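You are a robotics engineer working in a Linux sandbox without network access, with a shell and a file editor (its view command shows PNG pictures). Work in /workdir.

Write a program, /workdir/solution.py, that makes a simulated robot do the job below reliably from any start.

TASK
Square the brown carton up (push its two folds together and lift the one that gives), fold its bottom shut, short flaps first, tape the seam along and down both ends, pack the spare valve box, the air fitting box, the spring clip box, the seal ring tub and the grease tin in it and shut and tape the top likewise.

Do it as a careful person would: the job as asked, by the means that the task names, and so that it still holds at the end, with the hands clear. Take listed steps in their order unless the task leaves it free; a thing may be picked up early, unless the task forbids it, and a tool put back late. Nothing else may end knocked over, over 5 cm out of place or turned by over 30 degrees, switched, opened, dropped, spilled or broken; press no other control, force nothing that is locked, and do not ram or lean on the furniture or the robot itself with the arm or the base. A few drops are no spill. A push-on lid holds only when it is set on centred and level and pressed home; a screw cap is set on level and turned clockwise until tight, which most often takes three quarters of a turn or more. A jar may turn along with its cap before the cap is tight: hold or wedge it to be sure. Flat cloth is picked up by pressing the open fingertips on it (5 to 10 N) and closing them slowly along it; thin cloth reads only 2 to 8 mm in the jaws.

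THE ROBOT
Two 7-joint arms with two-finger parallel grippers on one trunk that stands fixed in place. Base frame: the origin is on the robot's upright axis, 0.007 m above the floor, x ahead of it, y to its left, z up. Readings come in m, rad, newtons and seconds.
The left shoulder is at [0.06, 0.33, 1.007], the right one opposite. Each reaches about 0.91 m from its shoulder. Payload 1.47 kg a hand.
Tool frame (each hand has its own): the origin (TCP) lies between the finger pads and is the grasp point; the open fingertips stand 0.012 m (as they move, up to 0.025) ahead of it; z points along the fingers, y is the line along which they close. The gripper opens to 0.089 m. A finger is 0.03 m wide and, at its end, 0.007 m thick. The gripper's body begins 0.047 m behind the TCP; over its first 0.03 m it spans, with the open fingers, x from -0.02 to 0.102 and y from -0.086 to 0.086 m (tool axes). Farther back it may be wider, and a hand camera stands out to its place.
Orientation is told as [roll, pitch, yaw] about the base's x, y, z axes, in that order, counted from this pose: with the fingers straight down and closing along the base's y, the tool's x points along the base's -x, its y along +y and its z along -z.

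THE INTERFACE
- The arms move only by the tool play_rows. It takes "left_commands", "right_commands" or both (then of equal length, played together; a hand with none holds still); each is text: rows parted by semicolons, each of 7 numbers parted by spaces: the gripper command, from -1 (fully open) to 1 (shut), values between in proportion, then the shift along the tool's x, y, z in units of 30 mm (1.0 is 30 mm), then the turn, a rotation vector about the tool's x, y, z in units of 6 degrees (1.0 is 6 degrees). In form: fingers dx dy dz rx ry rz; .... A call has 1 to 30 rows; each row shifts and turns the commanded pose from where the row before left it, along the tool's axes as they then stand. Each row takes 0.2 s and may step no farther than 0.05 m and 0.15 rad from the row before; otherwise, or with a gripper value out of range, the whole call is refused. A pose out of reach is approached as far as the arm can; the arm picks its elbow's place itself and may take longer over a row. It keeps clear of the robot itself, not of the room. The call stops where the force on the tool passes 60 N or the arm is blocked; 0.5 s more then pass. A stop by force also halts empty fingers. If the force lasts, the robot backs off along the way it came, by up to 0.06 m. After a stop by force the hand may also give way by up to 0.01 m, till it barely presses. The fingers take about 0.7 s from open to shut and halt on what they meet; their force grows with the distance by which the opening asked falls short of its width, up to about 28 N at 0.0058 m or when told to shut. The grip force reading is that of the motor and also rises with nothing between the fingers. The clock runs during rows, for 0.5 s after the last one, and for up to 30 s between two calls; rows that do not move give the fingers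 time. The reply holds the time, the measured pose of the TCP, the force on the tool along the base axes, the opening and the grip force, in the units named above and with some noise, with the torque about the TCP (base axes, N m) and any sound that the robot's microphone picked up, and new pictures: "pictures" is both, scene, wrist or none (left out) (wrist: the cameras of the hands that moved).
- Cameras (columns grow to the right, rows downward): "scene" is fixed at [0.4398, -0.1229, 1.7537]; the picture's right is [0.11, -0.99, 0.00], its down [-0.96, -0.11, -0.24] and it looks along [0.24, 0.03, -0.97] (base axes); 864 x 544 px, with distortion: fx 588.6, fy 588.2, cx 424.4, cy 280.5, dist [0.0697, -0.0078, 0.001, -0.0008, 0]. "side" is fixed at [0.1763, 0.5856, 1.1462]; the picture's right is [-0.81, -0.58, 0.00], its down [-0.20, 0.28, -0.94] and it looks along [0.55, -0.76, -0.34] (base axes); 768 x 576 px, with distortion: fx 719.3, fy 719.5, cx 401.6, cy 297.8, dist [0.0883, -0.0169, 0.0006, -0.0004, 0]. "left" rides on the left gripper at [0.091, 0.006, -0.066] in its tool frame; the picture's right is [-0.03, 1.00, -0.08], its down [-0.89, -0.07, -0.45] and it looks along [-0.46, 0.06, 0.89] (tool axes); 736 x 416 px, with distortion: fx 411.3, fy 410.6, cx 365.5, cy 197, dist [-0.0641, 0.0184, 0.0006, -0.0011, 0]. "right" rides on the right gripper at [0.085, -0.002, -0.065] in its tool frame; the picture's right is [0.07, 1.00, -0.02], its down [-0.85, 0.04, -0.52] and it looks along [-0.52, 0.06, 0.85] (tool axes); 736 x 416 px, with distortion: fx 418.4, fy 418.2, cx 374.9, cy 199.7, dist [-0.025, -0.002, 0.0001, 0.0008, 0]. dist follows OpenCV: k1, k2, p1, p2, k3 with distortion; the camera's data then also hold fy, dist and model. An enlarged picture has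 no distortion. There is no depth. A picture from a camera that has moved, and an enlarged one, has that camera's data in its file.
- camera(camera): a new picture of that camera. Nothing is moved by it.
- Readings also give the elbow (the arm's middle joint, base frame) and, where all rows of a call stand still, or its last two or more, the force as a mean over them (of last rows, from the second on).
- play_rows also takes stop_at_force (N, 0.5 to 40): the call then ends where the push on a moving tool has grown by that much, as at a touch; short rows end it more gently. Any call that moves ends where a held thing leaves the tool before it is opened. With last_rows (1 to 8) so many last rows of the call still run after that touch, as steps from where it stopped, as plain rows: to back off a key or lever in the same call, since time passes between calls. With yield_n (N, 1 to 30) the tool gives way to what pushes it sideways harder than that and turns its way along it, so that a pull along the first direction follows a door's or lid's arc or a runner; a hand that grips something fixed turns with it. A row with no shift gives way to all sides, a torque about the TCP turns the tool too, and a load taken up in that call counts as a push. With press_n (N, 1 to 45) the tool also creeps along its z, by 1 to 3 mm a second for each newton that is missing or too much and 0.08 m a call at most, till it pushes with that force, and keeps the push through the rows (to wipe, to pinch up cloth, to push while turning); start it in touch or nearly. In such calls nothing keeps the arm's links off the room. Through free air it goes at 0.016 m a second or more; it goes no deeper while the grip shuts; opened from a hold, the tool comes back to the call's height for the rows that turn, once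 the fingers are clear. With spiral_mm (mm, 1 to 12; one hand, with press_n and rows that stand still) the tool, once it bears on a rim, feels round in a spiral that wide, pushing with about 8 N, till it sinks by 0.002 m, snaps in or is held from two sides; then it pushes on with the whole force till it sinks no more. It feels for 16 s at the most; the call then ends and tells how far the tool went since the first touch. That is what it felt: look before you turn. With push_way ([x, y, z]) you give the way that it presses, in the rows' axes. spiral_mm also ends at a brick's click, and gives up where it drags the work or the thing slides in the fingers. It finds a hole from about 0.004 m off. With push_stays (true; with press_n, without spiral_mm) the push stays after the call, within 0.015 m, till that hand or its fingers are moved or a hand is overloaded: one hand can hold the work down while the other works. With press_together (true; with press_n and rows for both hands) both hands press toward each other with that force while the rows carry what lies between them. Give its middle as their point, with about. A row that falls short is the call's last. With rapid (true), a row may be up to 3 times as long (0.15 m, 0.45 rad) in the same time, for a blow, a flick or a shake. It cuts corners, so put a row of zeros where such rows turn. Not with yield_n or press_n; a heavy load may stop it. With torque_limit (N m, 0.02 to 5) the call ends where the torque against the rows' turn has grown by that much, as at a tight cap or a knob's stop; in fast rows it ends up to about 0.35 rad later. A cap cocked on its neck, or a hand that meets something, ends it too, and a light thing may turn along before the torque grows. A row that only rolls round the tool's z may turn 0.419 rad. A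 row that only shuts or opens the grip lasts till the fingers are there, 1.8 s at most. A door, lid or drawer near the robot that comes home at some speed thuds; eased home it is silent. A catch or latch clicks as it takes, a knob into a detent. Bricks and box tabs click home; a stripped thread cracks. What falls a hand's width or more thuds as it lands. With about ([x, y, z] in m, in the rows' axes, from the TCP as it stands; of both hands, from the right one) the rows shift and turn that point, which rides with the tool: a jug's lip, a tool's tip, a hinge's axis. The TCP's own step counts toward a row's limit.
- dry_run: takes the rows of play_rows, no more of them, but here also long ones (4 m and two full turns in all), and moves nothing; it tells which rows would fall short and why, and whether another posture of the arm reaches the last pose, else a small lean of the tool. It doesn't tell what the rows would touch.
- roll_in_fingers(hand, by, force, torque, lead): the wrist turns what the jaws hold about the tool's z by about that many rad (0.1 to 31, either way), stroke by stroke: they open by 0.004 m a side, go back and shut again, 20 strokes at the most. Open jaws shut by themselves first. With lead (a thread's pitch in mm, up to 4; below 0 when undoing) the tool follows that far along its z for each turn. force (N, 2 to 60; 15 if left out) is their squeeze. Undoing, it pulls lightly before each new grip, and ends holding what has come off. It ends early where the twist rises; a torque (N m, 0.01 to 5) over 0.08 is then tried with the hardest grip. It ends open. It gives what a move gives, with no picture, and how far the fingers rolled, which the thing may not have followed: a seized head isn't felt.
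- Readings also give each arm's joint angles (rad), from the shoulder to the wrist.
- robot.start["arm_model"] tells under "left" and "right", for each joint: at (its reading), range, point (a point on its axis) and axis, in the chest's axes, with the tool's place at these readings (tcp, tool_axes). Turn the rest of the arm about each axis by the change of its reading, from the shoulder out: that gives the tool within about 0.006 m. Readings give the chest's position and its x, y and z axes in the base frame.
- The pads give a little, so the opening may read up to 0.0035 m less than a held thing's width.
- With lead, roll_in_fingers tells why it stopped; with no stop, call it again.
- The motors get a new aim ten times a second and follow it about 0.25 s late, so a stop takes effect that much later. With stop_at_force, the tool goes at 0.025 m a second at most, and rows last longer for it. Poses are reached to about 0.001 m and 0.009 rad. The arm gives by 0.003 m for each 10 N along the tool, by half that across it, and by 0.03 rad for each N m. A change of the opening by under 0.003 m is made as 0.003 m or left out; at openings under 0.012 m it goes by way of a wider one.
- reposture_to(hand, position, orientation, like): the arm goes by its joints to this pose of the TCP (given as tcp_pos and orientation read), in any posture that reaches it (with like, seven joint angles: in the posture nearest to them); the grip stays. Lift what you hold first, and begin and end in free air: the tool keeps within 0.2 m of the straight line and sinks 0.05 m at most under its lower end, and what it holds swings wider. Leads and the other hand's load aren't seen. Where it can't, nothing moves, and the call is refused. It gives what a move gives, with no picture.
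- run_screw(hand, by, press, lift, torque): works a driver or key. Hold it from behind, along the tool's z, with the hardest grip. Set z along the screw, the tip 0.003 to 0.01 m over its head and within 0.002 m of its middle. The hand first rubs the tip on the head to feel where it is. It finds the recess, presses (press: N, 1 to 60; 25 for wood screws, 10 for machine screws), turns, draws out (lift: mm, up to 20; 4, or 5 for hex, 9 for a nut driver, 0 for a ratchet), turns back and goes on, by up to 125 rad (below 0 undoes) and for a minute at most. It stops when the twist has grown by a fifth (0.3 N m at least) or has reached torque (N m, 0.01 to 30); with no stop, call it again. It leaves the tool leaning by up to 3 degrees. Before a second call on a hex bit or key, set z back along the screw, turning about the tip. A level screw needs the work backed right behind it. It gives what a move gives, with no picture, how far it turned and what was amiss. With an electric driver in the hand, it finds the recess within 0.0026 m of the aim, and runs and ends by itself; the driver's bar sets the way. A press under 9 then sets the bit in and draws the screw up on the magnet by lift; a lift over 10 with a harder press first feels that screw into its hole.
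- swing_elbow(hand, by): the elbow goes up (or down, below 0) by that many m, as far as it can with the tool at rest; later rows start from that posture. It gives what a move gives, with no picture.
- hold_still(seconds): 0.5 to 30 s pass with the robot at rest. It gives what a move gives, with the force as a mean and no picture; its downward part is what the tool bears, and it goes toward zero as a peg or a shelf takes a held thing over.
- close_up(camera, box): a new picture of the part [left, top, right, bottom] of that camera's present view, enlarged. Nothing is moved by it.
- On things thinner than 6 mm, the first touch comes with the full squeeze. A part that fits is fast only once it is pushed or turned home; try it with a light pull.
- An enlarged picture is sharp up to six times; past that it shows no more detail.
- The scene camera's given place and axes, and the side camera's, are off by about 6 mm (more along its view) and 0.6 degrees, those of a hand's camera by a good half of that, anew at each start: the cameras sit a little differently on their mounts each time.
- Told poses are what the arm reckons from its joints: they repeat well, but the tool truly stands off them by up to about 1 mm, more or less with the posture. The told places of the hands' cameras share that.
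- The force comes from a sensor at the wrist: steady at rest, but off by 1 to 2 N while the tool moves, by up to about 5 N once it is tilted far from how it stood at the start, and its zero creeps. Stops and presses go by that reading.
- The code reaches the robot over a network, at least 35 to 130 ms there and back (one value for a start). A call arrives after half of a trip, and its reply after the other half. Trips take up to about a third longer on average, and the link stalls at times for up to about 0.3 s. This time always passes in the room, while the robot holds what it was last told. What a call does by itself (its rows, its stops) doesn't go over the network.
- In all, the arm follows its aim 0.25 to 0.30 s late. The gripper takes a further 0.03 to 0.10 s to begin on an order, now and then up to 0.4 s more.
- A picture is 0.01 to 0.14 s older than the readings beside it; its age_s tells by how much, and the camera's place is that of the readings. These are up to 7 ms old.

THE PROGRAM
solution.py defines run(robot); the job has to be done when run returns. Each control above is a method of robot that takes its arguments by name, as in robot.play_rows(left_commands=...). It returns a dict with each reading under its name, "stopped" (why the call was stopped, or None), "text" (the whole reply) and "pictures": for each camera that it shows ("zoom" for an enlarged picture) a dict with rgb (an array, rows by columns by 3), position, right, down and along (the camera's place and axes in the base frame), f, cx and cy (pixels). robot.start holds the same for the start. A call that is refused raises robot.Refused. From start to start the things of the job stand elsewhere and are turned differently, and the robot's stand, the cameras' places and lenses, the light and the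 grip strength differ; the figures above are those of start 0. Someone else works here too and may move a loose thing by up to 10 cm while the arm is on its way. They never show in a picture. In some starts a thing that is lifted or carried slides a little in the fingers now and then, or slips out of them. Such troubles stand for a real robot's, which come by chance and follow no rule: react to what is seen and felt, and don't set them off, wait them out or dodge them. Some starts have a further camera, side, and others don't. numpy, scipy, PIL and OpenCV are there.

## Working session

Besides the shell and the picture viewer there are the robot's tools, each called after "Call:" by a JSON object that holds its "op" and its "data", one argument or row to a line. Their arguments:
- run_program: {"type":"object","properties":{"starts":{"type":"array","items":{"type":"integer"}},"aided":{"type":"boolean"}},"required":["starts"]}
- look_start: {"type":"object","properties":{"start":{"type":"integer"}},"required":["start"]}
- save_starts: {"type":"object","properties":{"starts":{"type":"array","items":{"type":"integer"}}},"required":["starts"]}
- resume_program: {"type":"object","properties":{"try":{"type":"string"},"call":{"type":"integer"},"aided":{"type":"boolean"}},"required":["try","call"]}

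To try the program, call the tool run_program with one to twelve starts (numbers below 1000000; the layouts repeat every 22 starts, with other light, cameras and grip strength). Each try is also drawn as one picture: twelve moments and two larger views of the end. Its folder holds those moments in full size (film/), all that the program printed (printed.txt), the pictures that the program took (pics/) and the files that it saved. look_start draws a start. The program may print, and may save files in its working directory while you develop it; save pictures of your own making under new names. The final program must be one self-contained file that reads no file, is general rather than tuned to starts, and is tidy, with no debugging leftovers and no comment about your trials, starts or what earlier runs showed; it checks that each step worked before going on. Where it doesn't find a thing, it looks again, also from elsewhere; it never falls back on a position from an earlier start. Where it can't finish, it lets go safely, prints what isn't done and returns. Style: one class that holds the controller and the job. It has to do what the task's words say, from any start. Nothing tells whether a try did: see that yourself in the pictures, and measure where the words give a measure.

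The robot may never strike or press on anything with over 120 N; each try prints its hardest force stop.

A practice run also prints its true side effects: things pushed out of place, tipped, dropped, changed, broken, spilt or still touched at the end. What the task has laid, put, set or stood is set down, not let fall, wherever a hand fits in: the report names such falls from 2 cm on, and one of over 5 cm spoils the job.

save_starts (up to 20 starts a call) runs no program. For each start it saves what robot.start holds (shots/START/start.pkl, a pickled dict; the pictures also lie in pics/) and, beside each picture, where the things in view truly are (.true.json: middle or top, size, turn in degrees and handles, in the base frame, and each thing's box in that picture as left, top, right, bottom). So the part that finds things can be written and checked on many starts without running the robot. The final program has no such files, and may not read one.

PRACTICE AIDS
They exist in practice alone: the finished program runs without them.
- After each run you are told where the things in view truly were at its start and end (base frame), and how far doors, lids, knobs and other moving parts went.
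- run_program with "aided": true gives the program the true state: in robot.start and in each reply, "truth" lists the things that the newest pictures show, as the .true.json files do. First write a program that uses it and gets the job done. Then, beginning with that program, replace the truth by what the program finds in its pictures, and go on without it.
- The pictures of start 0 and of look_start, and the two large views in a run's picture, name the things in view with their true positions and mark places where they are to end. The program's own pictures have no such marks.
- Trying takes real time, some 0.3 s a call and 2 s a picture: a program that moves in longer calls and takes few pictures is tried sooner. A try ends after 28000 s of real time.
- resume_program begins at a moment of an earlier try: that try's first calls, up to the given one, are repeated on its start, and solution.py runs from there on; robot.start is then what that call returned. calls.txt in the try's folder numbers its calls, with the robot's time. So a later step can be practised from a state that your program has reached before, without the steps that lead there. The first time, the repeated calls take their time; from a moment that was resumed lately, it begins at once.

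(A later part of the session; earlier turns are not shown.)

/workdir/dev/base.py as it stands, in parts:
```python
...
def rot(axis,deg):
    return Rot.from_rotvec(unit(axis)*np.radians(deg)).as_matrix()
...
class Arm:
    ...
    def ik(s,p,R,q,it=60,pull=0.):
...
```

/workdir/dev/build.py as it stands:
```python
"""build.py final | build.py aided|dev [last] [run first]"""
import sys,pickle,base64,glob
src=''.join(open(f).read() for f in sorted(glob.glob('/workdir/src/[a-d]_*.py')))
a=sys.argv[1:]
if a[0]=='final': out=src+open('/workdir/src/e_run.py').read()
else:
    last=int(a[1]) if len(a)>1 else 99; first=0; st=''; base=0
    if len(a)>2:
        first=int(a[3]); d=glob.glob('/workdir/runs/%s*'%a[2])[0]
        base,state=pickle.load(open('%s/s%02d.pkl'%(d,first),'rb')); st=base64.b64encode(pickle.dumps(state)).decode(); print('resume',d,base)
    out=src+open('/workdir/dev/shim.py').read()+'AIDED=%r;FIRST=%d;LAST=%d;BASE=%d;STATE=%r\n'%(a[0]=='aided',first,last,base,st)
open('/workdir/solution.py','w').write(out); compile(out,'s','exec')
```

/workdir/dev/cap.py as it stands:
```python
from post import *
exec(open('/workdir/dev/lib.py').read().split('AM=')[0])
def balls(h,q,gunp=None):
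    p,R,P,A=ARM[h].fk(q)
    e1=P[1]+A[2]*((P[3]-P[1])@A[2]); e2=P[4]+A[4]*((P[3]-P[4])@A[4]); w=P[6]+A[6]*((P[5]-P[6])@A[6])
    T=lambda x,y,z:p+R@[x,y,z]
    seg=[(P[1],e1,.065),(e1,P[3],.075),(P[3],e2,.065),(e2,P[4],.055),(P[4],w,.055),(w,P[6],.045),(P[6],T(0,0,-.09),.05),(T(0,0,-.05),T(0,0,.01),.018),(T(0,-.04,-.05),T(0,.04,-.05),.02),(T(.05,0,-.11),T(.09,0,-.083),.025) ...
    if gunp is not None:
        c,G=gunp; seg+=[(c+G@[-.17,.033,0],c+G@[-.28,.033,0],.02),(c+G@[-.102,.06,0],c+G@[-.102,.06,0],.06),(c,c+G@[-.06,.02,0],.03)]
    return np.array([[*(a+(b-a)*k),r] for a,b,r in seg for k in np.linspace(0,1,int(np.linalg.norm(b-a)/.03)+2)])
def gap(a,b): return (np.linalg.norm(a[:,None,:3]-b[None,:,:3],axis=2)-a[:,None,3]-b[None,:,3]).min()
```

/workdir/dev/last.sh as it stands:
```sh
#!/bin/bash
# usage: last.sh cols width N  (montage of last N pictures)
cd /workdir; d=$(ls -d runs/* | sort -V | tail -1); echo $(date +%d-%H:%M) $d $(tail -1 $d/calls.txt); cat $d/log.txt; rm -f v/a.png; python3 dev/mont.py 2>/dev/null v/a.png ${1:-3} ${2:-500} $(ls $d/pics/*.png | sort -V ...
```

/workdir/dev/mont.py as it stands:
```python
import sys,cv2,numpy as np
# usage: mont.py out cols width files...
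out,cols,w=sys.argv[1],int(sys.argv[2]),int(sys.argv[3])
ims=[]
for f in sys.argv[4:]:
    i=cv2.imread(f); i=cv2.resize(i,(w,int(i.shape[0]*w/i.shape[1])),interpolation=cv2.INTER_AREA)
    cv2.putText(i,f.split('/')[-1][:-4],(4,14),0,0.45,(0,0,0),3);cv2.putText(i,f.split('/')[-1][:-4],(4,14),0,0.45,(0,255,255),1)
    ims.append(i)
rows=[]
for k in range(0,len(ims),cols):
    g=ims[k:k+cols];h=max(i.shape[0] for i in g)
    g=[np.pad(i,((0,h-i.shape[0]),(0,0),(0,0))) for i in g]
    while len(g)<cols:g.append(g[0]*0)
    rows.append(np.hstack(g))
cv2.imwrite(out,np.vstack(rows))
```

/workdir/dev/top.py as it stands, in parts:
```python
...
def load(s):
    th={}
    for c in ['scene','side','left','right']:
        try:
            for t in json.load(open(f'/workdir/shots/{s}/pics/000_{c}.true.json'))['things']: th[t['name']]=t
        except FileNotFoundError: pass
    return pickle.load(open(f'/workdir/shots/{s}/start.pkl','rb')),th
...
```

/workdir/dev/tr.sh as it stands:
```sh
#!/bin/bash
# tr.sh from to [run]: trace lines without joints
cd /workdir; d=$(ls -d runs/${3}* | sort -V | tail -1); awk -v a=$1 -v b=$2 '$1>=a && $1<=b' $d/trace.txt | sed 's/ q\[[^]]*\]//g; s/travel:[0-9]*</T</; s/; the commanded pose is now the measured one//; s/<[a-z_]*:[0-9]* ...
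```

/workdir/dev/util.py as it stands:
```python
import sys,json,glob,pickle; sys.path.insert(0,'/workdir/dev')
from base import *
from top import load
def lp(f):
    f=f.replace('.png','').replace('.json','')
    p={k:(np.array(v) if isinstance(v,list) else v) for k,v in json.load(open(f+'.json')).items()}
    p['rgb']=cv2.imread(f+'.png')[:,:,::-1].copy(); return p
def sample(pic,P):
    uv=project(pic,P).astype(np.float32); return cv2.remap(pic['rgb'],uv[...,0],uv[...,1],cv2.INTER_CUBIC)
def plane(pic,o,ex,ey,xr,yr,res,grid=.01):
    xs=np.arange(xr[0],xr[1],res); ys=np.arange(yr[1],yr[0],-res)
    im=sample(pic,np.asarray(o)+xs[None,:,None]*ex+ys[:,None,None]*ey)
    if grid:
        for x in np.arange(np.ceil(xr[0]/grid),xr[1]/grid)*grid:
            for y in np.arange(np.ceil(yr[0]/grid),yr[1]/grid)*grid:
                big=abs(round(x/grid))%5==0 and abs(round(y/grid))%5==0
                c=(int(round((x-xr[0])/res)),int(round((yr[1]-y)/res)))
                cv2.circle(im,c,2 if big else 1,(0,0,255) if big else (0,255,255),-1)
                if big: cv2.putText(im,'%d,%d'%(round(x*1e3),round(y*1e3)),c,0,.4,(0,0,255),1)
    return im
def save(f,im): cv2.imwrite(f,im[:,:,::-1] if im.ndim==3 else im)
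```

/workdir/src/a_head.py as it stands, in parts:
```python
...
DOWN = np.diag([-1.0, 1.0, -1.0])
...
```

Call:
{"op": "run_program", "data": {
  "starts": [22,44,66],
  "aided": true
}}

```text
start 22: the program ran to its end; ended at 456 s after 216 calls; force stops 0; side effects: none; picture: runs/040_start22/film.png
truly, at the start (base frame, m): brown carton middle [0.663, -0.14, 0.755], turned -93.0 degrees; spare valve box middle [0.867, 0.066, 0.772], turned 9.0 degrees; brown carton inside top [0.618, -0.138, 0.841], turned -93.0 degrees; air fitting box middle [0.684, 0.23, 0.77], turned -161.0 degrees; spring clip box middle [0.73, 0.094, 0.768], turned 33.0 degrees; seal ring tub middle [0.617, 0.053, 0.773], turned -44.0 degrees; grease tin middle [0.535, 0.214, 0.769], turned -116.0 degrees; brown carton front bottom flap middle [0.569, -0.135, 0.755], turned to 0.0 degrees (shut 90.0, open 0.0); brown carton back bottom flap middle [0.56, -0.305, 0.764], turned to 0.0 degrees (shut 90.0, open 0.0); brown carton left bottom flap middle [0.575, -0.1, 0.761], turned to 0.0 degrees (shut 90.0, open 0.0); brown carton right bottom flap middle [0.562, -0.34, 0.758], turned to -0.0 degrees (shut 90.0, open 0.0); brown carton back wall middle [0.654, -0.31, 0.764], turned to 178.0 degrees (shut 90.0, open 0.0); brown carton left wall middle [0.664, -0.105, 0.761], turned to 2.0 degrees (shut 90.0, open 0.0); brown carton right wall middle [0.652, -0.345, 0.758], turned to 2.0 degrees (shut 90.0, open 0.0); brown carton left top flap middle [0.754, -0.11, 0.761], turned to 0.0 degrees (shut 90.0, open 0.0); brown carton front top flap middle [0.756, -0.145, 0.755], turned to 0.0 degrees (shut 90.0, open 0.0)
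truly, at the end (base frame, m): brown carton middle [0.663, -0.14, 0.755], turned -93.0 degrees; spare valve box middle [0.867, 0.066, 0.772], turned 9.0 degrees; brown carton inside top [0.618, -0.138, 0.841], turned -93.0 degrees; air fitting box middle [0.684, 0.23, 0.77], turned -161.0 degrees; spring clip box middle [0.73, 0.094, 0.768], turned 33.0 degrees; seal ring tub middle [0.617, 0.053, 0.773], turned -44.0 degrees; grease tin middle [0.535, 0.214, 0.769], turned -116.0 degrees; red tape gun middle [0.744, -0.55, 0.782], turned -21.0 degrees; brown carton right wall middle [0.652, -0.345, 0.758], turned to 2.0 degrees (shut 90.0, open 0.0); brown carton right top flap middle [0.742, -0.35, 0.758], turned to -0.0 degrees (shut 90.0, open 0.0); brown carton right bottom flap middle [0.562, -0.34, 0.758], turned to -0.0 degrees (shut 90.0, open 0.0); brown carton back wall middle [0.654, -0.31, 0.764], turned to 178.0 degrees (shut 90.0, open 0.0); brown carton back top flap middle [0.747, -0.315, 0.764], turned to 0.0 degrees (shut 90.0, open 0.0); brown carton back bottom flap middle [0.56, -0.305, 0.764], turned to 0.0 degrees (shut 90.0, open 0.0); brown carton front top flap middle [0.756, -0.145, 0.755], turned to 0.0 degrees (shut 90.0, open 0.0)
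truly, parts that move: brown carton front bottom flap turns from 90 (shut) to 0 (open) degrees: 0 at the start, 0 to 0 on the way, 0 at the end; brown carton back bottom flap turns from 90 (shut) to 0 (open) degrees: 0 at the start, 0 to 0 on the way, 0 at the end; brown carton left bottom flap turns from 90 (shut) to 0 (open) degrees: 0 at the start, 0 to 0 on the way, 0 at the end; brown carton right bottom flap turns from 90 (shut) to 0 (open) degrees: -0 at the start, -0 to -0 on the way, -0 at the end; brown carton back wall turns from 90 (shut) to 0 (open) degrees: 178 at the start, 178 to 178 on the way, 178 at the end; brown carton left wall turns from 90 (shut) to 0 (open) degrees: 2 at the start, 2 to 2 on the way, 2 at the end; brown carton right wall turns from 90 (shut) to 0 (open) degrees: 2 at the start, 2 to 2 on the way, 2 at the end; brown carton left top flap turns from 90 (shut) to 0 (open) degrees: 0 at the start, 0 to 0 on the way, 0 at the end

start 44: the program ran to its end; ended at 437 s after 216 calls; force stops 0; side effects: none; picture: runs/040_start44/film.png
truly, at the start (base frame, m): brown carton middle [0.663, -0.14, 0.755], turned -93.0 degrees; spare valve box middle [0.867, 0.066, 0.772], turned 9.0 degrees; brown carton inside top [0.618, -0.138, 0.841], turned -93.0 degrees; air fitting box middle [0.684, 0.23, 0.77], turned -161.0 degrees; spring clip box middle [0.73, 0.094, 0.768], turned 33.0 degrees; seal ring tub middle [0.617, 0.053, 0.773], turned -44.0 degrees; grease tin middle [0.535, 0.214, 0.769], turned -116.0 degrees; brown carton back bottom flap middle [0.56, -0.305, 0.764], turned to 0.0 degrees (shut 90.0, open 0.0); brown carton right bottom flap middle [0.562, -0.34, 0.758], turned to -0.0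 degrees (shut 90.0, open 0.0); brown carton back wall middle [0.654, -0.31, 0.764], turned to 178.0 degrees (shut 90.0, open 0.0); brown carton front bottom flap middle [0.569, -0.135, 0.755], turned to 0.0 degrees (shut 90.0, open 0.0); brown carton left bottom flap middle [0.575, -0.1, 0.761], turned to 0.0 degrees (shut 90.0, open 0.0); brown carton back top flap middle [0.747, -0.315, 0.764], turned to 0.0 degrees (shut 90.0, open 0.0); brown carton left wall middle [0.664, -0.105, 0.761], turned to 2.0 degrees (shut 90.0, open 0.0); brown carton front top flap middle [0.756, -0.145, 0.755], turned to 0.0 degrees (shut 90.0, open 0.0); brown carton left top flap middle [0.754, -0.11, 0.761], turned to 0.0 degrees (shut 90.0, open 0.0)
truly, at the end (base frame, m): brown carton middle [0.663, -0.14, 0.755], turned -93.0 degrees; spare valve box middle [0.867, 0.066, 0.772], turned 9.0 degrees; brown carton inside top [0.618, -0.138, 0.841], turned -93.0 degrees; air fitting box middle [0.684, 0.23, 0.77], turned -161.0 degrees; spring clip box middle [0.73, 0.094, 0.768], turned 33.0 degrees; seal ring tub middle [0.617, 0.053, 0.773], turned -44.0 degrees; grease tin middle [0.535, 0.214, 0.769], turned -116.0 degrees; red tape gun middle [0.745, -0.551, 0.782], turned -20.0 degrees; brown carton right wall middle [0.652, -0.345, 0.758], turned to 2.0 degrees (shut 90.0, open 0.0); brown carton right top flap middle [0.742, -0.35, 0.758], turned to -0.0 degrees (shut 90.0, open 0.0); brown carton right bottom flap middle [0.562, -0.34, 0.758], turned to -0.0 degrees (shut 90.0, open 0.0); brown carton back wall middle [0.654, -0.31, 0.764], turned to 178.0 degrees (shut 90.0, open 0.0); brown carton back top flap middle [0.747, -0.315, 0.764], turned to 0.0 degrees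 (shut 90.0, open 0.0); brown carton back bottom flap middle [0.56, -0.305, 0.764], turned to 0.0 degrees (shut 90.0, open 0.0); brown carton front top flap middle [0.756, -0.145, 0.755], turned to 0.0 degrees (shut 90.0, open 0.0)
truly, parts that move: brown carton back bottom flap turns from 90 (shut) to 0 (open) degrees: 0 at the start, 0 to 0 on the way, 0 at the end; brown carton right bottom flap turns from 90 (shut) to 0 (open) degrees: -0 at the start, -0 to -0 on the way, -0 at the end; brown carton back wall turns from 90 (shut) to 0 (open) degrees: 178 at the start, 178 to 178 on the way, 178 at the end; brown carton front bottom flap turns from 90 (shut) to 0 (open) degrees: 0 at the start, 0 to 0 on the way, 0 at the end; brown carton left bottom flap turns from 90 (shut) to 0 (open) degrees: 0 at the start, 0 to 0 on the way, 0 at the end; brown carton back top flap turns from 90 (shut) to 0 (open) degrees: 0 at the start, 0 to 0 on the way, 0 at the end; brown carton left wall turns from 90 (shut) to 0 (open) degrees: 2 at the start, 2 to 2 on the way, 2 at the end; brown carton front top flap turns from 90 (shut) to 0 (open) degrees: 0 at the start, 0 to 0 on the way, 0 at the end

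start 66: the program ran to its end; ended at 469 s after 224 calls; force stops 0; side effects: none; picture: runs/040_start66/film.png
truly, at the start (base frame, m): brown carton middle [0.663, -0.14, 0.755], turned -93.0 degrees; spare valve box middle [0.867, 0.066, 0.772], turned 9.0 degrees; brown carton inside top [0.618, -0.138, 0.841], turned -93.0 degrees; air fitting box middle [0.684, 0.23, 0.77], turned -161.0 degrees; spring clip box middle [0.73, 0.094, 0.768], turned 33.0 degrees; seal ring tub middle [0.617, 0.053, 0.773], turned -44.0 degrees; grease tin middle [0.535, 0.214, 0.769], turned -116.0 degrees; brown carton back bottom flap middle [0.56, -0.305, 0.764], turned to 0.0 degrees (shut 90.0, open 0.0); brown carton front bottom flap middle [0.569, -0.135, 0.755], turned to 0.0 degrees (shut 90.0, open 0.0); brown carton left bottom flap middle [0.575, -0.1, 0.761], turned to 0.0 degrees (shut 90.0, open 0.0); brown carton right bottom flap middle [0.562, -0.34, 0.758], turned to -0.0 degrees (shut 90.0, open 0.0); brown carton back wall middle [0.654, -0.31, 0.764], turned to 178.0 degrees (shut 90.0, open 0.0); brown carton left wall middle [0.664, -0.105, 0.761], turned to 2.0 degrees (shut 90.0, open 0.0)
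truly, at the end (base frame, m): brown carton middle [0.663, -0.14, 0.755], turned -93.0 degrees; spare valve box middle [0.867, 0.066, 0.772], turned 9.0 degrees; brown carton inside top [0.618, -0.138, 0.841], turned -93.0 degrees; air fitting box middle [0.684, 0.23, 0.77], turned -161.0 degrees; spring clip box middle [0.73, 0.094, 0.768], turned 33.0 degrees; seal ring tub middle [0.617, 0.053, 0.773], turned -44.0 degrees; grease tin middle [0.535, 0.214, 0.769], turned -116.0 degrees; red tape gun middle [0.745, -0.551, 0.782], turned -21.0 degrees; brown carton right wall middle [0.652, -0.345, 0.758], turned to 2.0 degrees (shut 90.0, open 0.0); brown carton right top flap middle [0.742, -0.35, 0.758], turned to -0.0 degrees (shut 90.0, open 0.0); brown carton right bottom flap middle [0.562, -0.34, 0.758], turned to -0.0 degrees (shut 90.0, open 0.0); brown carton back wall middle [0.654, -0.31, 0.764], turned to 178.0 degrees (shut 90.0, open 0.0); brown carton back top flap middle [0.747, -0.315, 0.764], turned to 0.0 degrees (shut 90.0, open 0.0); brown carton back bottom flap middle [0.56, -0.305, 0.764], turned to 0.0 degrees (shut 90.0, open 0.0); brown carton front top flap middle [0.756, -0.145, 0.755], turned to 0.0 degrees (shut 90.0, open 0.0)
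truly, parts that move: brown carton back bottom flap turns from 90 (shut) to 0 (open) degrees: 0 at the start, 0 to 0 on the way, 0 at the end; brown carton front bottom flap turns from 90 (shut) to 0 (open) degrees: 0 at the start, 0 to 0 on the way, 0 at the end; brown carton left bottom flap turns from 90 (shut) to 0 (open) degrees: 0 at the start, 0 to 0 on the way, 0 at the end; brown carton right bottom flap turns from 90 (shut) to 0 (open) degrees: -0 at the start, -0 to -0 on the way, -0 at the end; brown carton back wall turns from 90 (shut) to 0 (open) degrees: 178 at the start, 178 to 178 on the way, 178 at the end; brown carton left wall turns from 90 (shut) to 0 (open) degrees: 2 at the start, 2 to 2 on the way, 2 at the end; brown carton back top flap turns from 90 (shut) to 0 (open) degrees: 0 at the start, 0 to 0 on the way, 0 at the end; brown carton front top flap turns from 90 (shut) to 0 (open) degrees: 0 at the start, 0 to 0 on the way, 0 at the end
```

```bash
cd /workdir && for d in runs/04[0-2]*; do echo $d; grep -v sleeve $d/log.txt | sed 's/  */ /g; s/-0\b/0/g'; done
```

```text
runs/040_start22
1/2 0/2 0/2 a-38 f28 0/2 0/2 0/2 
-1/3 -1/2 -1/2 a-38 f28 0/3 0/3 -1/2 
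-1/2 -2/2 -2/2 a-38 f28 -1/2 -2/2 -2/2 
-1/2 0/2 0/2 a-38 f28 -1/2 0/2 -1/2 
-1/2 -2/2 -2/2 a-38 f28 -1/2 -2/2 -1/2 
1/3 1/3 0/2 a-38 f28 1/3 0/2 1/2 
0/2 -1/2 -1/2 a-38 f28 -1/2 -1/2 -1/2 
1/2 0/2 0/2 a-37 f28 0/2 0/2 0/2 
0/3 1/3 1/3 a-38 f28 0/3 0/2 0/3 
-1/1 0/2 -1/2 a-38 f28 -1/2 -1/2 -1/2 
0/2 0/2 0/2 a-38 f28 0/2 0/3 0/2 
0/2 0/2 0/2 a-37 f28 0/2 -1/2 0/2 
1/1 1/1 0/1 a-38 f28 1/2 1/1 1/1 
-1/2 -2/2 -1/2 a-38 f28 -2/2 -2/2 -2/2 
0/2 1/2 0/2 a-38 f28 0/2 0/2 0/2 
0/2 1/2 0/2 a-37 f28 0/2 1/2 1/3 
runs/040_start44
-1/2 0/2 0/1 a-40 f28 -1/1 -2/2 -1/2 
-1/3 -1/2 -2/2 a-41 f28 -2/2 -2/2 -2/2 
-1/1 -1/2 -2/1 a-41 f28 -2/1 -2/1 -2/1 
-1/2 0/3 -1/2 a-40 f28 -2/2 -1/2 -1/2 
0/2 0/2 0/3 a-39 f28 0/3 -1/2 0/2 
-1/2 -1/2 -1/1 a-41 f28 -2/1 -1/2 -1/1 
0/2 0/2 -1/2 a-40 f27 -1/1 -1/1 -1/1 
0/2 -1/2 -1/2 a-40 f27 -1/2 -1/2 -2/2 
-2/2 -1/2 -2/2 a-41 f28 -3/2 -2/2 -3/2 
0/2 0/1 -1/2 a-40 f28 -1/1 -2/1 -1/2 
0/2 0/3 0/2 a-40 f28 -1/2 -1/2 -1/2 
-1/2 -1/2 -1/2 a-41 f28 -2/1 -2/1 -1/2 
0/2 0/2 0/2 a-40 f28 -1/2 0/2 0/2 
0/2 0/1 -1/1 a-41 f28 -1/1 -1/1 -1/2 
-1/2 0/2 -1/3 a-40 f28 -2/1 -1/2 -1/1 
-1/2 -1/2 -2/2 a-40 f28 -2/1 -1/2 -2/1 
runs/040_start66
11/63 stopped in row 7 (right hand): the held thing left -174/271 -3/0 -3/1 -3/1 a-47 f28 -4/1 -3/1 -3/1 
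-2/0 -2/0 -2/0 a-47 f28 -2/0 -2/5 -1/11 
-3/1 -2/1 -3/1 a-47 f28 -3/1 -4/1 -3/1 
-2/0 -3/0 -2/0 a-47 f28 -3/1 -2/5 -3/5 
-4/0 -3/0 -3/1 a-46 f28 -4/0 -4/0 -3/0 
-2/0 -2/0 -3/-1 a-46 f28 -3/0 4/35 stopped in row 11 (right hand): the held thing lef 
-2/0 -2/0 -8/2 a-48 f28 -9/1 -9/1 -9/1 
-2/0 -2/0 -2/0 a-47 f27 -2/1 -2/0 -2/0 
-3/0 -4/6 -5/8 a-51 f28 -5/8 -5/8 -5/7 
-2/0 -2/0 -2/0 a-46 f28 -1/0 -2/0 -3/0 
-2/0 -2/0 -2/0 a-46 f28 -3/6 -3/6 -3/6 
-3/5 -3/6 -4/5 a-50 f28 -4/6 -4/6 -4/5 
-3/0 -3/0 -3/1 a-46 f28 -6/3 -6/3 -6/3 
-2/0 -2/0 -3/4 a-48 f28 -3/4 -3/3 -2/4 
-3/0 -2/0 -2/0 a-46 f27 -5/4 -7/4 -6/4 
-2/0 -2/0 -2/0 a-46 f28 -2/0 -2/4 -2/4 
```

```bash
cd /workdir; python3 dev/build.py aided
```

```text
(no output)
```

Call:
{"op": "run_program", "data": {
  "starts": [22],
  "aided": true
}}

```text
start 22: the program ran to its end; ended at 329 s after 178 calls; force stops 1, the hardest at 78 N; side effects: sp carton back bottom is still touched; sp carton front bottom is still touched; picture: runs/041_start22/film.png
truly, at the start (base frame, m): brown carton middle [0.663, -0.14, 0.755], turned -93.0 degrees; spare valve box middle [0.867, 0.066, 0.772], turned 9.0 degrees; brown carton inside top [0.618, -0.138, 0.841], turned -93.0 degrees; air fitting box middle [0.684, 0.23, 0.77], turned -161.0 degrees; spring clip box middle [0.73, 0.094, 0.768], turned 33.0 degrees; seal ring tub middle [0.617, 0.053, 0.773], turned -44.0 degrees; grease tin middle [0.535, 0.214, 0.769], turned -116.0 degrees; brown carton front bottom flap middle [0.569, -0.135, 0.755], turned to 0.0 degrees (shut 90.0, open 0.0); brown carton back bottom flap middle [0.56, -0.305, 0.764], turned to 0.0 degrees (shut 90.0, open 0.0); brown carton left bottom flap middle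 [0.575, -0.1, 0.761], turned to 0.0 degrees (shut 90.0, open 0.0); brown carton right bottom flap middle [0.562, -0.34, 0.758], turned to -0.0 degrees (shut 90.0, open 0.0); brown carton back wall middle [0.654, -0.31, 0.764], turned to 178.0 degrees (shut 90.0, open 0.0); brown carton left wall middle [0.664, -0.105, 0.761], turned to 2.0 degrees (shut 90.0, open 0.0); brown carton right wall middle [0.652, -0.345, 0.758], turned to 2.0 degrees (shut 90.0, open 0.0); brown carton left top flap middle [0.754, -0.11, 0.761], turned to 0.0 degrees (shut 90.0, open 0.0); brown carton front top flap middle [0.756, -0.145, 0.755], turned to 0.0 degrees (shut 90.0, open 0.0)
truly, at the end (base frame, m): brown carton middle [0.581, -0.17, 0.889], turned -33.0 degrees; spare valve box middle [0.73, 0.336, 0.772], turned 1.0 degrees; brown carton inside top [0.628, -0.098, 0.934], turned -33.0 degrees; air fitting box middle [0.684, 0.23, 0.77], turned -161.0 degrees; spring clip box middle [0.759, 0.142, 0.768], turned -15.0 degrees; seal ring tub middle [0.79, 0.215, 0.773], turned -26.0 degrees; grease tin middle [0.535, 0.214, 0.769], turned -116.0 degrees; brown carton left bottom flap middle [0.563, -0.057, 0.936], turned to 89.7 degrees (shut 90.0, open 0.0); brown carton front bottom flap middle [0.604, -0.134, 0.941], turned to 88.1 degrees (shut 90.0, open 0.0); brown carton back bottom flap middle [0.656, -0.063, 0.941], turned to 88.1 degrees (shut 90.0, open 0.0); brown carton right bottom flap middle [0.697, -0.141, 0.936], turned to 89.7 degrees (shut 90.0, open 0.0); brown carton left wall middle [0.528, -0.032, 0.889], turned to 88.4 degrees (shut 90.0, open 0.0); brown carton back wall middle [0.679, -0.027, 0.889], turned to 91.6 degrees (shut 90.0, open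 0.0); brown carton right wall middle [0.732, -0.165, 0.889], turned to 88.4 degrees (shut 90.0, open 0.0); brown carton left top flap middle [0.528, -0.033, 0.799], turned to 0.0 degrees (shut 90.0, open 0.0); brown carton front top flap middle [0.582, -0.168, 0.796], turned to 3.2 degrees (shut 90.0, open 0.0)
truly, parts that move: brown carton front bottom flap turns from 90 (shut) to 0 (open) degrees: 0 at the start, -1.5 to 90.3 on the way, 88.1 at the end; brown carton back bottom flap turns from 90 (shut) to 0 (open) degrees: 0 at the start, -1.5 to 88.4 on the way, 88.1 at the end; brown carton left bottom flap turns from 90 (shut) to 0 (open) degrees: 0 at the start, 0 to 98.3 on the way, 89.7 at the end; brown carton right bottom flap turns from 90 (shut) to 0 (open) degrees: -0 at the start, -0 to 95.4 on the way, 89.7 at the end; brown carton back wall turns from 90 (shut) to 0 (open) degrees: 178 at the start, 45.2 to 178 on the way, 91.6 at the end; brown carton left wall turns from 90 (shut) to 0 (open) degrees: 2 at the start, 2 to 108.4 on the way, 88.4 at the end; brown carton right wall turns from 90 (shut) to 0 (open) degrees: 2 at the start, 2 to 134.8 on the way, 88.4 at the end; brown carton left top flap turns from 90 (shut) to 0 (open) degrees: 0 at the start, 0 to 0 on the way, 0 at the end
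```

```bash
cd /workdir && dev/last.sh 3 500 9
```

```text
04-14:25 runs/041_start22 178 329.4 s camera
STEP 0 find the things call 0 t 0
  sleeve [ 0.663 -0.14   0.76 ] 87.0 2.0
  sleeve [ 0.663  -0.14    0.7532] 87.0 2.0
  table 0.7532 [ 0.6243 -0.0842  0.7532] [('[1.00 0.05 0.00]', 0.487), ('[0.05 -1.00 0.00]', -0.43)]
STEP 1 make room call 9 t 18
STEP 2 square the carton up call 99 t 151
  sleeve [ 0.663  -0.14    0.7532] 87.0 2.0
  sleeve [ 0.633  -0.089   0.7532] 88.0 2.0
  sleeve [ 0.634  -0.093   0.7532] 88.0 40.9
  sleeve [ 0.634  -0.095   0.7532] 88.0 92.7
STEP 3 stand it bottom up call 137 t 245
  carton off [0.7 2.2 0.0] 1.0 {'right wall': 88.3, 'back wall': 91.7, 'left wall': 88.3}
  carton off [-1.3 0.2 0.0] 0.0 {'left wall': 79.1, 'back wall': 100.9, 'right wall': 79.1}
STEP 4 fold the bottom shut call 160 t 294
FAIL 176 RuntimeError('a move was stopped: stopped in row 3 (left hand): the force on the tool passed its limit at 78 N (the readings are from after the stop); the commanded pose is now the measured one') ['fold_shut:827', 'shift:312', 'move:289']
{'leftB': 89.7, 'frontB': 88.4, 'rightB': 89.7, 'left wall': 88.4, 'backB': 88.4, 'back wall': 91.6, 'right wall': 88.4, 'frontT': 3.2}
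{'leftB': 89.7, 'frontB': 88.4, 'rightB': 89.7, 'left wall': 88.4, 'backB': 88.4, 'back wall': 91.6, 'right wall': 88.4, 'frontT': 3.2}
```

View /workdir/v/a.png

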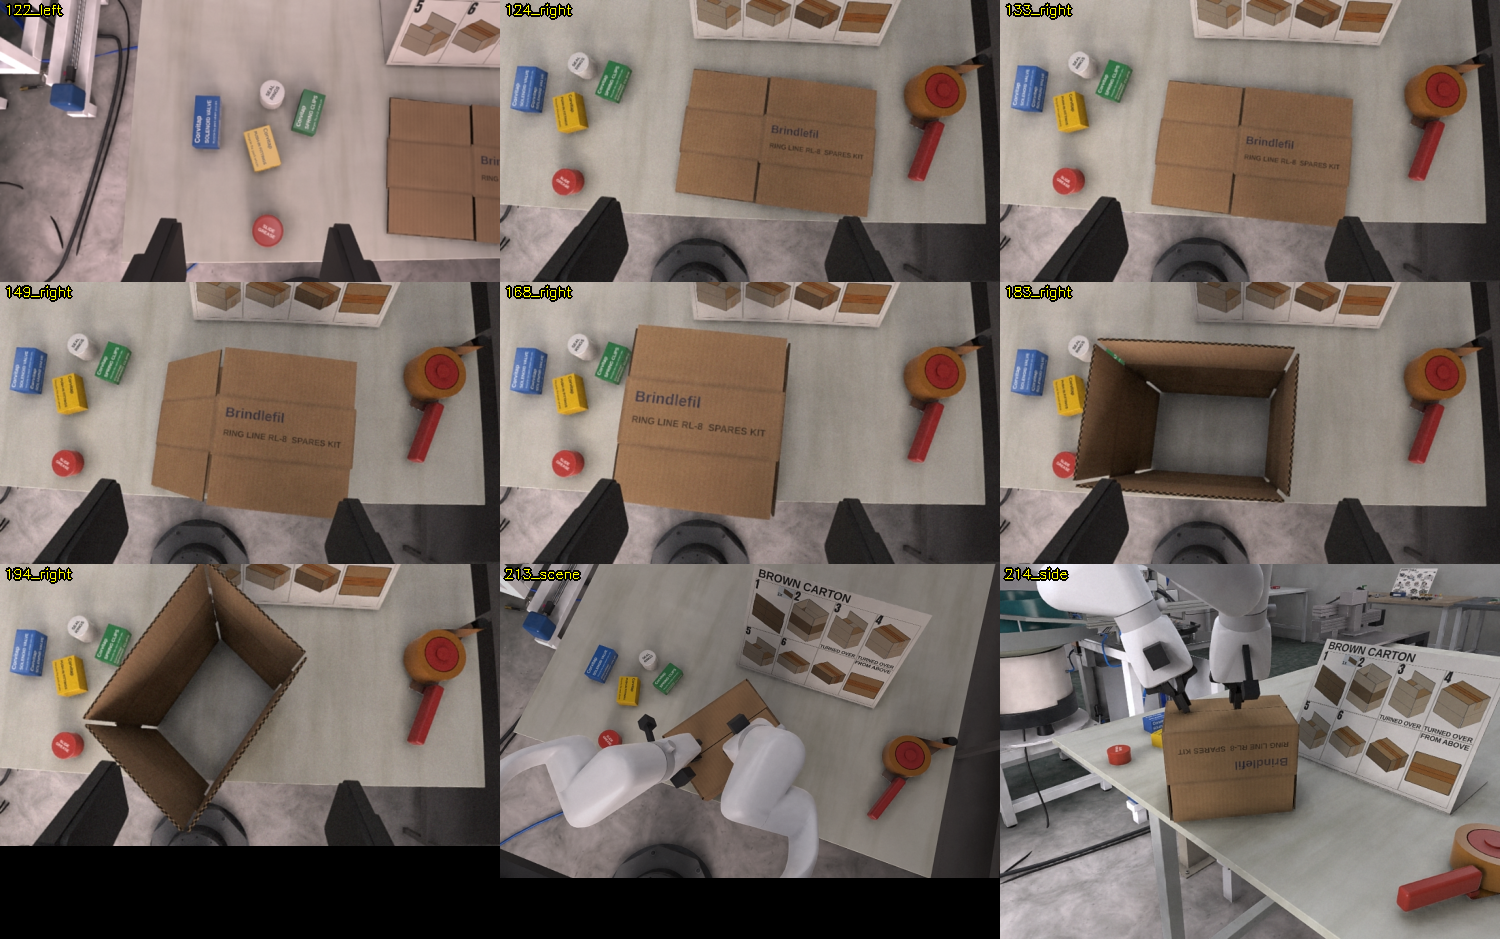

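```bash
cd /workdir && dev/tr.sh 7 7; dev/tr.sh 35 52; dev/tr.sh 104 106;  dev/tr.sh 113 115; dev/tr.sh 124 125; dev/tr.sh 140 143; dev/tr.sh 165 176; grep "^175\|^176" runs/041*/trace.txt | cut -c1-140
```

```text
7 14 get_bearings:430 l p[825 411 780] F[0.1 -0.2 0.5] o0 
35 59 T l p[861 68 908] F[-0.1 0.2 0.3] o89 
36 60 drag:358 l p[861 68 832] F[0.4 0.3 -0.5] o0 
37 62 press_down:349 l p[862 68 819] F[0.3 0.4 0.6] o0 
38 63 press_down:351 l p[862 68 818] F[-2.8 1.4 5.6] o0 
39 65 drag:360 l p[754 52 813] F[0.2 -0.1 -0.3] o0 
40 66 drag:361 l p[753 52 912] F[-0.1 0.5 0.1] o0 
41 68 T l p[570 240 1220] F[0.2 0.1 0.2] o0 
42 68 look_for_items:377 
43 71 T l p[811 84 901] F[0.4 0.4 0.5] o0 
44 72 fingers:316 l p[811 84 900] F[0.1 0.4 0.3] o89 
45 72 look_closely:383 
46 74 T l p[861 68 908] F[0.1 0.4 0.1] o89 
47 75 drag:358 l p[861 68 833] F[0.2 0.3 0.5] o0 
48 77 press_down:349 l p[861 68 819] F[0.3 0.1 0.8] o0 
49 78 press_down:351 l p[861 68 819] F[-3.1 1.3 6.1] o0 
50 80 drag:360 l p[754 53 813] F[-0.1 0.4 0.0] o0 
51 81 drag:361 l p[753 53 912] F[0.0 0.1 0.2] o0 
52 84 T l p[570 241 1220] F[-0.1 0.4 0.2] o0 
104 159 press_down:349 r p[668 -226 782] F[-0.5 0.4 1.0] o89 
105 160 press_down:351 r p[669 -226 781] F[-3.4 -0.3 7.7] o89 
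106 162 drag:360 r p[637 -170 781] F[1.2 -1.4 5.6] o89 
113 174 open_sleeve:657<square_up:631 l p[638 62 778] F[0.0 0.3 -0.3] o54 r p[622 -412 778] F[-0.1 0.0 0.4] o55 
114 177 open_sleeve:658<square_up:631 l p[641 44 776] F[-1.5 18.7 2.6] o54 r p[622 -394 776] F[0.0 -18.2 0.0] o55 
115 183 open_sleeve:660<square_up:631 l p[638 53 822] F[0.0 1.3 -1.2] o54 r p[628 -242 926] F[0.1 -1.0 0.0] o55 
124 202 set_creases:672<square_up:627 l p[493 -108 785] F[-0.5 0.2 -0.3] o0 
125 203 set_creases:673<square_up:627 l p[493 -110 776] F[-4.4 7.6 19.3] o0 
140 255 tip_over:712<stand_bottom_up:768 l p[605 92 875] F[0.4 0.2 0.1] o0 r p[592 -280 873] F[-0.2 0.5 0.1] o0 
141 257 tip_over:714<stand_bottom_up:768 l p[605 53 874] F[-0.4 8.4 1.5] o0 r p[594 -240 873] F[-0.4 -7.7 -0.8] o0 
142 262 tip_over:717<stand_bottom_up:768 l p[658 62 937] F[0.2 7.7 -0.4] o0 r p[658 -231 937] F[0.0 -7.1 -0.5] o0 
143 264 tip_over:722<stand_bottom_up:768 l p[658 62 924] F[1.1 7.8 1.7] o0 r p[658 -231 925] F[-0.9 -7.4 3.0] o0 
165 302 fold_shut:811 l p[466 -25 1010] F[0.0 -0.4 -0.3] o0 r p[693 -152 1023] F[1.5 1.0 9.6] o89 
166 306 fold_shut:813 l p[537 -66 958] F[-2.1 2.1 3.2] o0 r p[612 -108 946] F[3.9 -1.8 4.7] o90 
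167 308 fold_shut:815 l p[484 -35 1105] F[-0.1 0.1 -0.1] o0 
168 311 fold_shut:818 l p[600 31 1080] F[-0.4 -0.1 0.1] o0 
169 314 fold_shut:819 l p[568 -25 1024] F[-4.4 2.2 7.0] o0 
170 316 fold_shut:820 r p[597 -127 1059] F[-0.3 0.4 -0.3] o89 
171 318 fold_shut:822 r p[600 -183 1070] F[-0.3 0.4 0.0] o0 
172 323 fold_shut:823 r p[645 -109 970] F[0.2 -2.3 5.7] o0 
173 324 fold_shut:824 r p[632 -124 970] F[2.1 4.6 7.5] o0 
174 327 fold_shut:825 l p[556 -47 981] F[-7.0 3.7 16.9] o0 
175 328 fold_shut:826 l p[555 -49 980] F[-16.4 9.8 39.7] o0 
176 329 fold_shut:827 r p[631 -131 990] F[-0.5 -2.5 3.7] o0 stops so far: 1, the hardest at 78 N | stopped in row 3 (left hand): the force on the tool passed its limit at 78 N (the readings are from a
175 328 fold_shut:826 l p[555 -49 980] F[-16.4 9.8 39.7] o0 q[0.4 0.3 0.3 1.8 -0.2 0.7 1.8] 
176 329 fold_shut:827 r p[631 -131 990] F[-0.5 -2.5 3.7] o0 q[0.2 0.2 0.0 1.8 0.3 0.9 2.2] stops so far: 1, the hardest at 78 N | stopped in
```

```bash
cd /workdir && python3 - <<'E'
import pickle,sys; sys.path.insert(0,'dev')
d=pickle.load(open('runs/041_start22/p0178.pkl','rb')); print(d['pose']['left'][0],d['pose']['right'][0],d['state']['aim']['left'][0])
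from cap import *
for ql,qr in (([.4,.3,.3,1.8,-.2,.7,1.8],[.2,.2,0,1.8,.3,.9,2.2]),): print(gap(balls('left',np.array(ql)),balls('right',np.array(qr))))
E
grep "^12[5-9] \|^13[0-2] " runs/036*/trace.txt | sed 's/ fold_shut[^ ]*//' | cut -c1-110; grep "^169 \|^17[0-5] " runs/041*/trace.txt | sed 's/ fold_shut[^ ]*//'| cut -c1-110; python3 -c "
import cv2
a=cv2.imread('/workdir/runs/041_start22/pics/214_side.png')[0:330,100:520]; b=cv2.imread('/workdir/runs/041_start22/pics/213_scene.png')[190:520,130:550]
cv2.imwrite('/workdir/v/a.png',cv2.resize(cv2.hconcat([a,b]),None,fx=1.6,fy=1.6))"
```

```text
[ 0.5589 -0.048   0.9679] [ 0.6313 -0.1312  0.9902] [ 0.55591947 -0.04376993  0.94503633]
0.058345861396098334
125 243 l p[569 -25 1023] F[-2.5 1.2 5.8] o0 q[0.3 0.2 0.3 1.7 -0.2 0.8 1.8] 
126 245 r p[599 -128 1059] F[0.7 0.3 -1.3] o89 q[0.3 0.2 0.0 1.6 0.1 1.2 2.4] 
127 247 r p[601 -185 1071] F[1.1 0.1 -1.5] o0 q[0.2 0.1 -0.0 1.8 0.3 1.1 2.1] 
128 252 r p[647 -110 969] F[1.1 -2.6 3.3] o0 q[0.3 0.3 0.0 1.7 0.3 0.8 2.2] 
129 253 r p[635 -125 969] F[2.2 4.0 6.3] o0 q[0.2 0.3 0.0 1.8 0.4 0.8 2.1] 
130 255 l p[558 -47 970] F[-0.6 -2.3 3.3] o0 q[0.4 0.3 0.3 1.8 -0.2 0.7 1.8] 
131 257 l p[557 -48 964] F[-8.4 3.7 21.6] o0 q[0.4 0.3 0.3 1.8 -0.2 0.7 1.8] 
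132 258 r p[582 -216 1092] F[0.9 -0.1 -1.6] o0 q[0.2 -0.0 -0.1 1.8 0.3 1.2 2.1] 
169 314 l p[568 -25 1024] F[-4.4 2.2 7.0] o0 q[0.3 0.2 0.3 1.7 -0.1 0.8 1.8] 
170 316 r p[597 -127 1059] F[-0.3 0.4 -0.3] o89 q[0.3 0.2 0.0 1.6 0.2 1.2 2.4] 
171 318 r p[600 -183 1070] F[-0.3 0.4 0.0] o0 q[0.2 0.1 -0.0 1.8 0.3 1.1 2.1] 
172 323 r p[645 -109 970] F[0.2 -2.3 5.7] o0 q[0.3 0.3 0.0 1.7 0.3 0.8 2.2] 
173 324 r p[632 -124 970] F[2.1 4.6 7.5] o0 q[0.2 0.3 0.0 1.8 0.4 0.8 2.1] 
174 327 l p[556 -47 981] F[-7.0 3.7 16.9] o0 q[0.4 0.3 0.3 1.8 -0.2 0.7 1.8] 
175 328 l p[555 -49 980] F[-16.4 9.8 39.7] o0 q[0.4 0.3 0.3 1.8 -0.2 0.7 1.8] 
```

View /workdir/v/a.png

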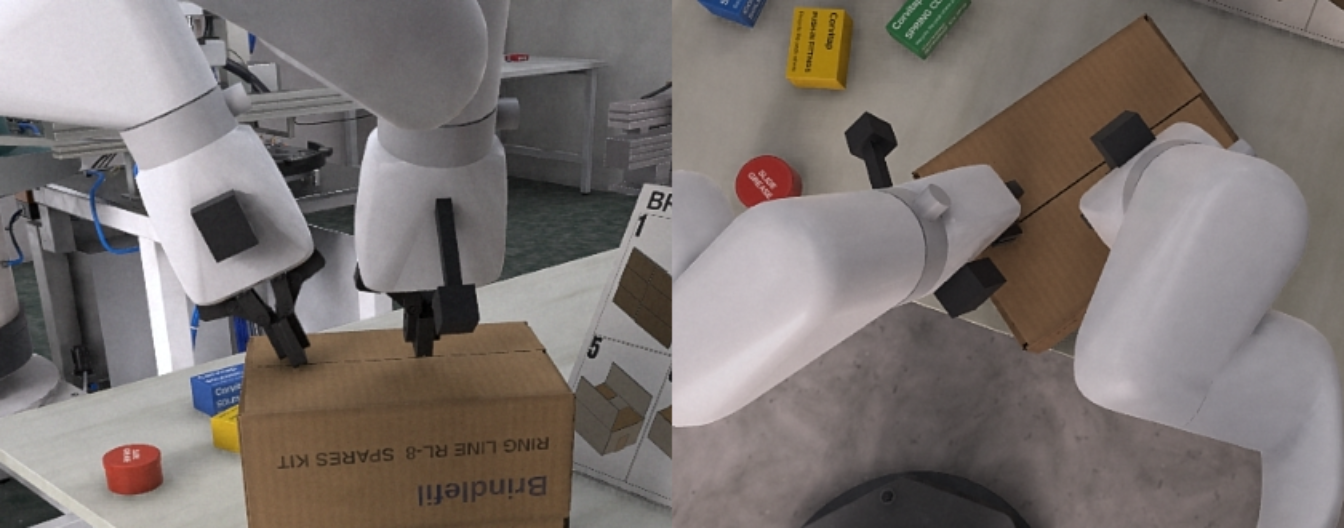

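```bash
cd /workdir && python3 - <<'E'
import sys; sys.path.insert(0,'dev')
from top import load
import numpy as np
for n in range(22):
    th=load(n)[1]; o=[]
    for k in ['spare valve box','spring clip box','seal ring tub','air fitting box','grease tin']:
        t=th[k]; c=np.array(t['centre'][:2]); v=c-[.06,.33]; r=np.hypot(*v); b=np.degrees(np.arctan2(v[1],v[0]))
        if r>.79: o.append('%s(%.2f,%.2f) r%.3f R%.3f a%.0f'%(k.split()[1],*c,r,np.hypot(*(c-[.06,-.33])),(t['yaw']-b+90)%180-90))
    print(n,*o)
from post import *
for pitch in (30,40,50,60,70,80):
    best=0
    for r in np.arange(.78,.95,.003):
        R=rot(Y,-pitch)@rot(Z,180)@DOWN; p=np.array([.06+r,.33,.785])-R@[0,0,.024]
        q,e=ARM['left'].ik(p,R,np.array([0,.9,0,1,0,.5,0]),300)
        if e<.001: best=(round(r,3),q.round(2))
    print(pitch,best)
E
grep -c pull runs/041*/trace.txt
```

```text
0 valve(0.87,0.07) r0.849 R0.899 a27
1 valve(0.87,0.18) r0.828 R0.961 a-22
2 ring(0.84,-0.07) r0.871 R0.820 a37 tin(0.79,0.03) r0.791 R0.816 a-64
3 clip(0.85,0.01) r0.851 R0.861 a-65
4 ring(0.82,0.09) r0.797 R0.868 a-53 tin(0.83,0.01) r0.830 R0.841 a-79
5 ring(0.86,0.07) r0.847 R0.897 a-54
6 valve(0.84,0.07) r0.823 R0.879 a-68
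7
8 ring(0.82,0.10) r0.794 R0.874 a26
9 valve(0.89,-0.03) r0.903 R0.882 a-82 tin(0.84,0.06) r0.827 R0.874 a90
10
11 clip(0.76,-0.11) r0.827 R0.738 a-82
12
13
14 valve(0.83,-0.10) r0.881 R0.800 a-82 clip(0.84,0.01) r0.841 R0.845 a-16
15
16 ring(0.80,-0.03) r0.823 R0.802 a-71 tin(0.83,0.15) r0.791 R0.904 a-89
17 valve(0.88,0.17) r0.833 R0.957 a-3
18
19 fitting(0.82,0.07) r0.807 R0.865 a14
20 clip(0.83,0.03) r0.825 R0.850 a45
21
30 (np.float64(0.849), array([ 0.  ,  1.39,  0.  ,  0.47, -0.  ,  0.75,  0.  ]))
40 (np.float64(0.876), array([ 0.  ,  1.41, -0.  ,  0.55, -0.  ,  0.49,  0.  ]))
50 (np.float64(0.894), array([ 0.  ,  1.47, -0.  ,  0.56,  0.  ,  0.24,  0.  ]))
60 (np.float64(0.903), array([ 0.  ,  1.63, -0.  ,  0.41,  0.  ,  0.06,  0.  ]))
70 (np.float64(0.897), array([ 0.  ,  1.68, -0.  ,  0.45,  0.  , -0.21,  0.  ]))
80 (np.float64(0.894), array([-0.  ,  1.91, -2.96,  0.4 ,  0.14, -0.25,  2.83]))
50
```

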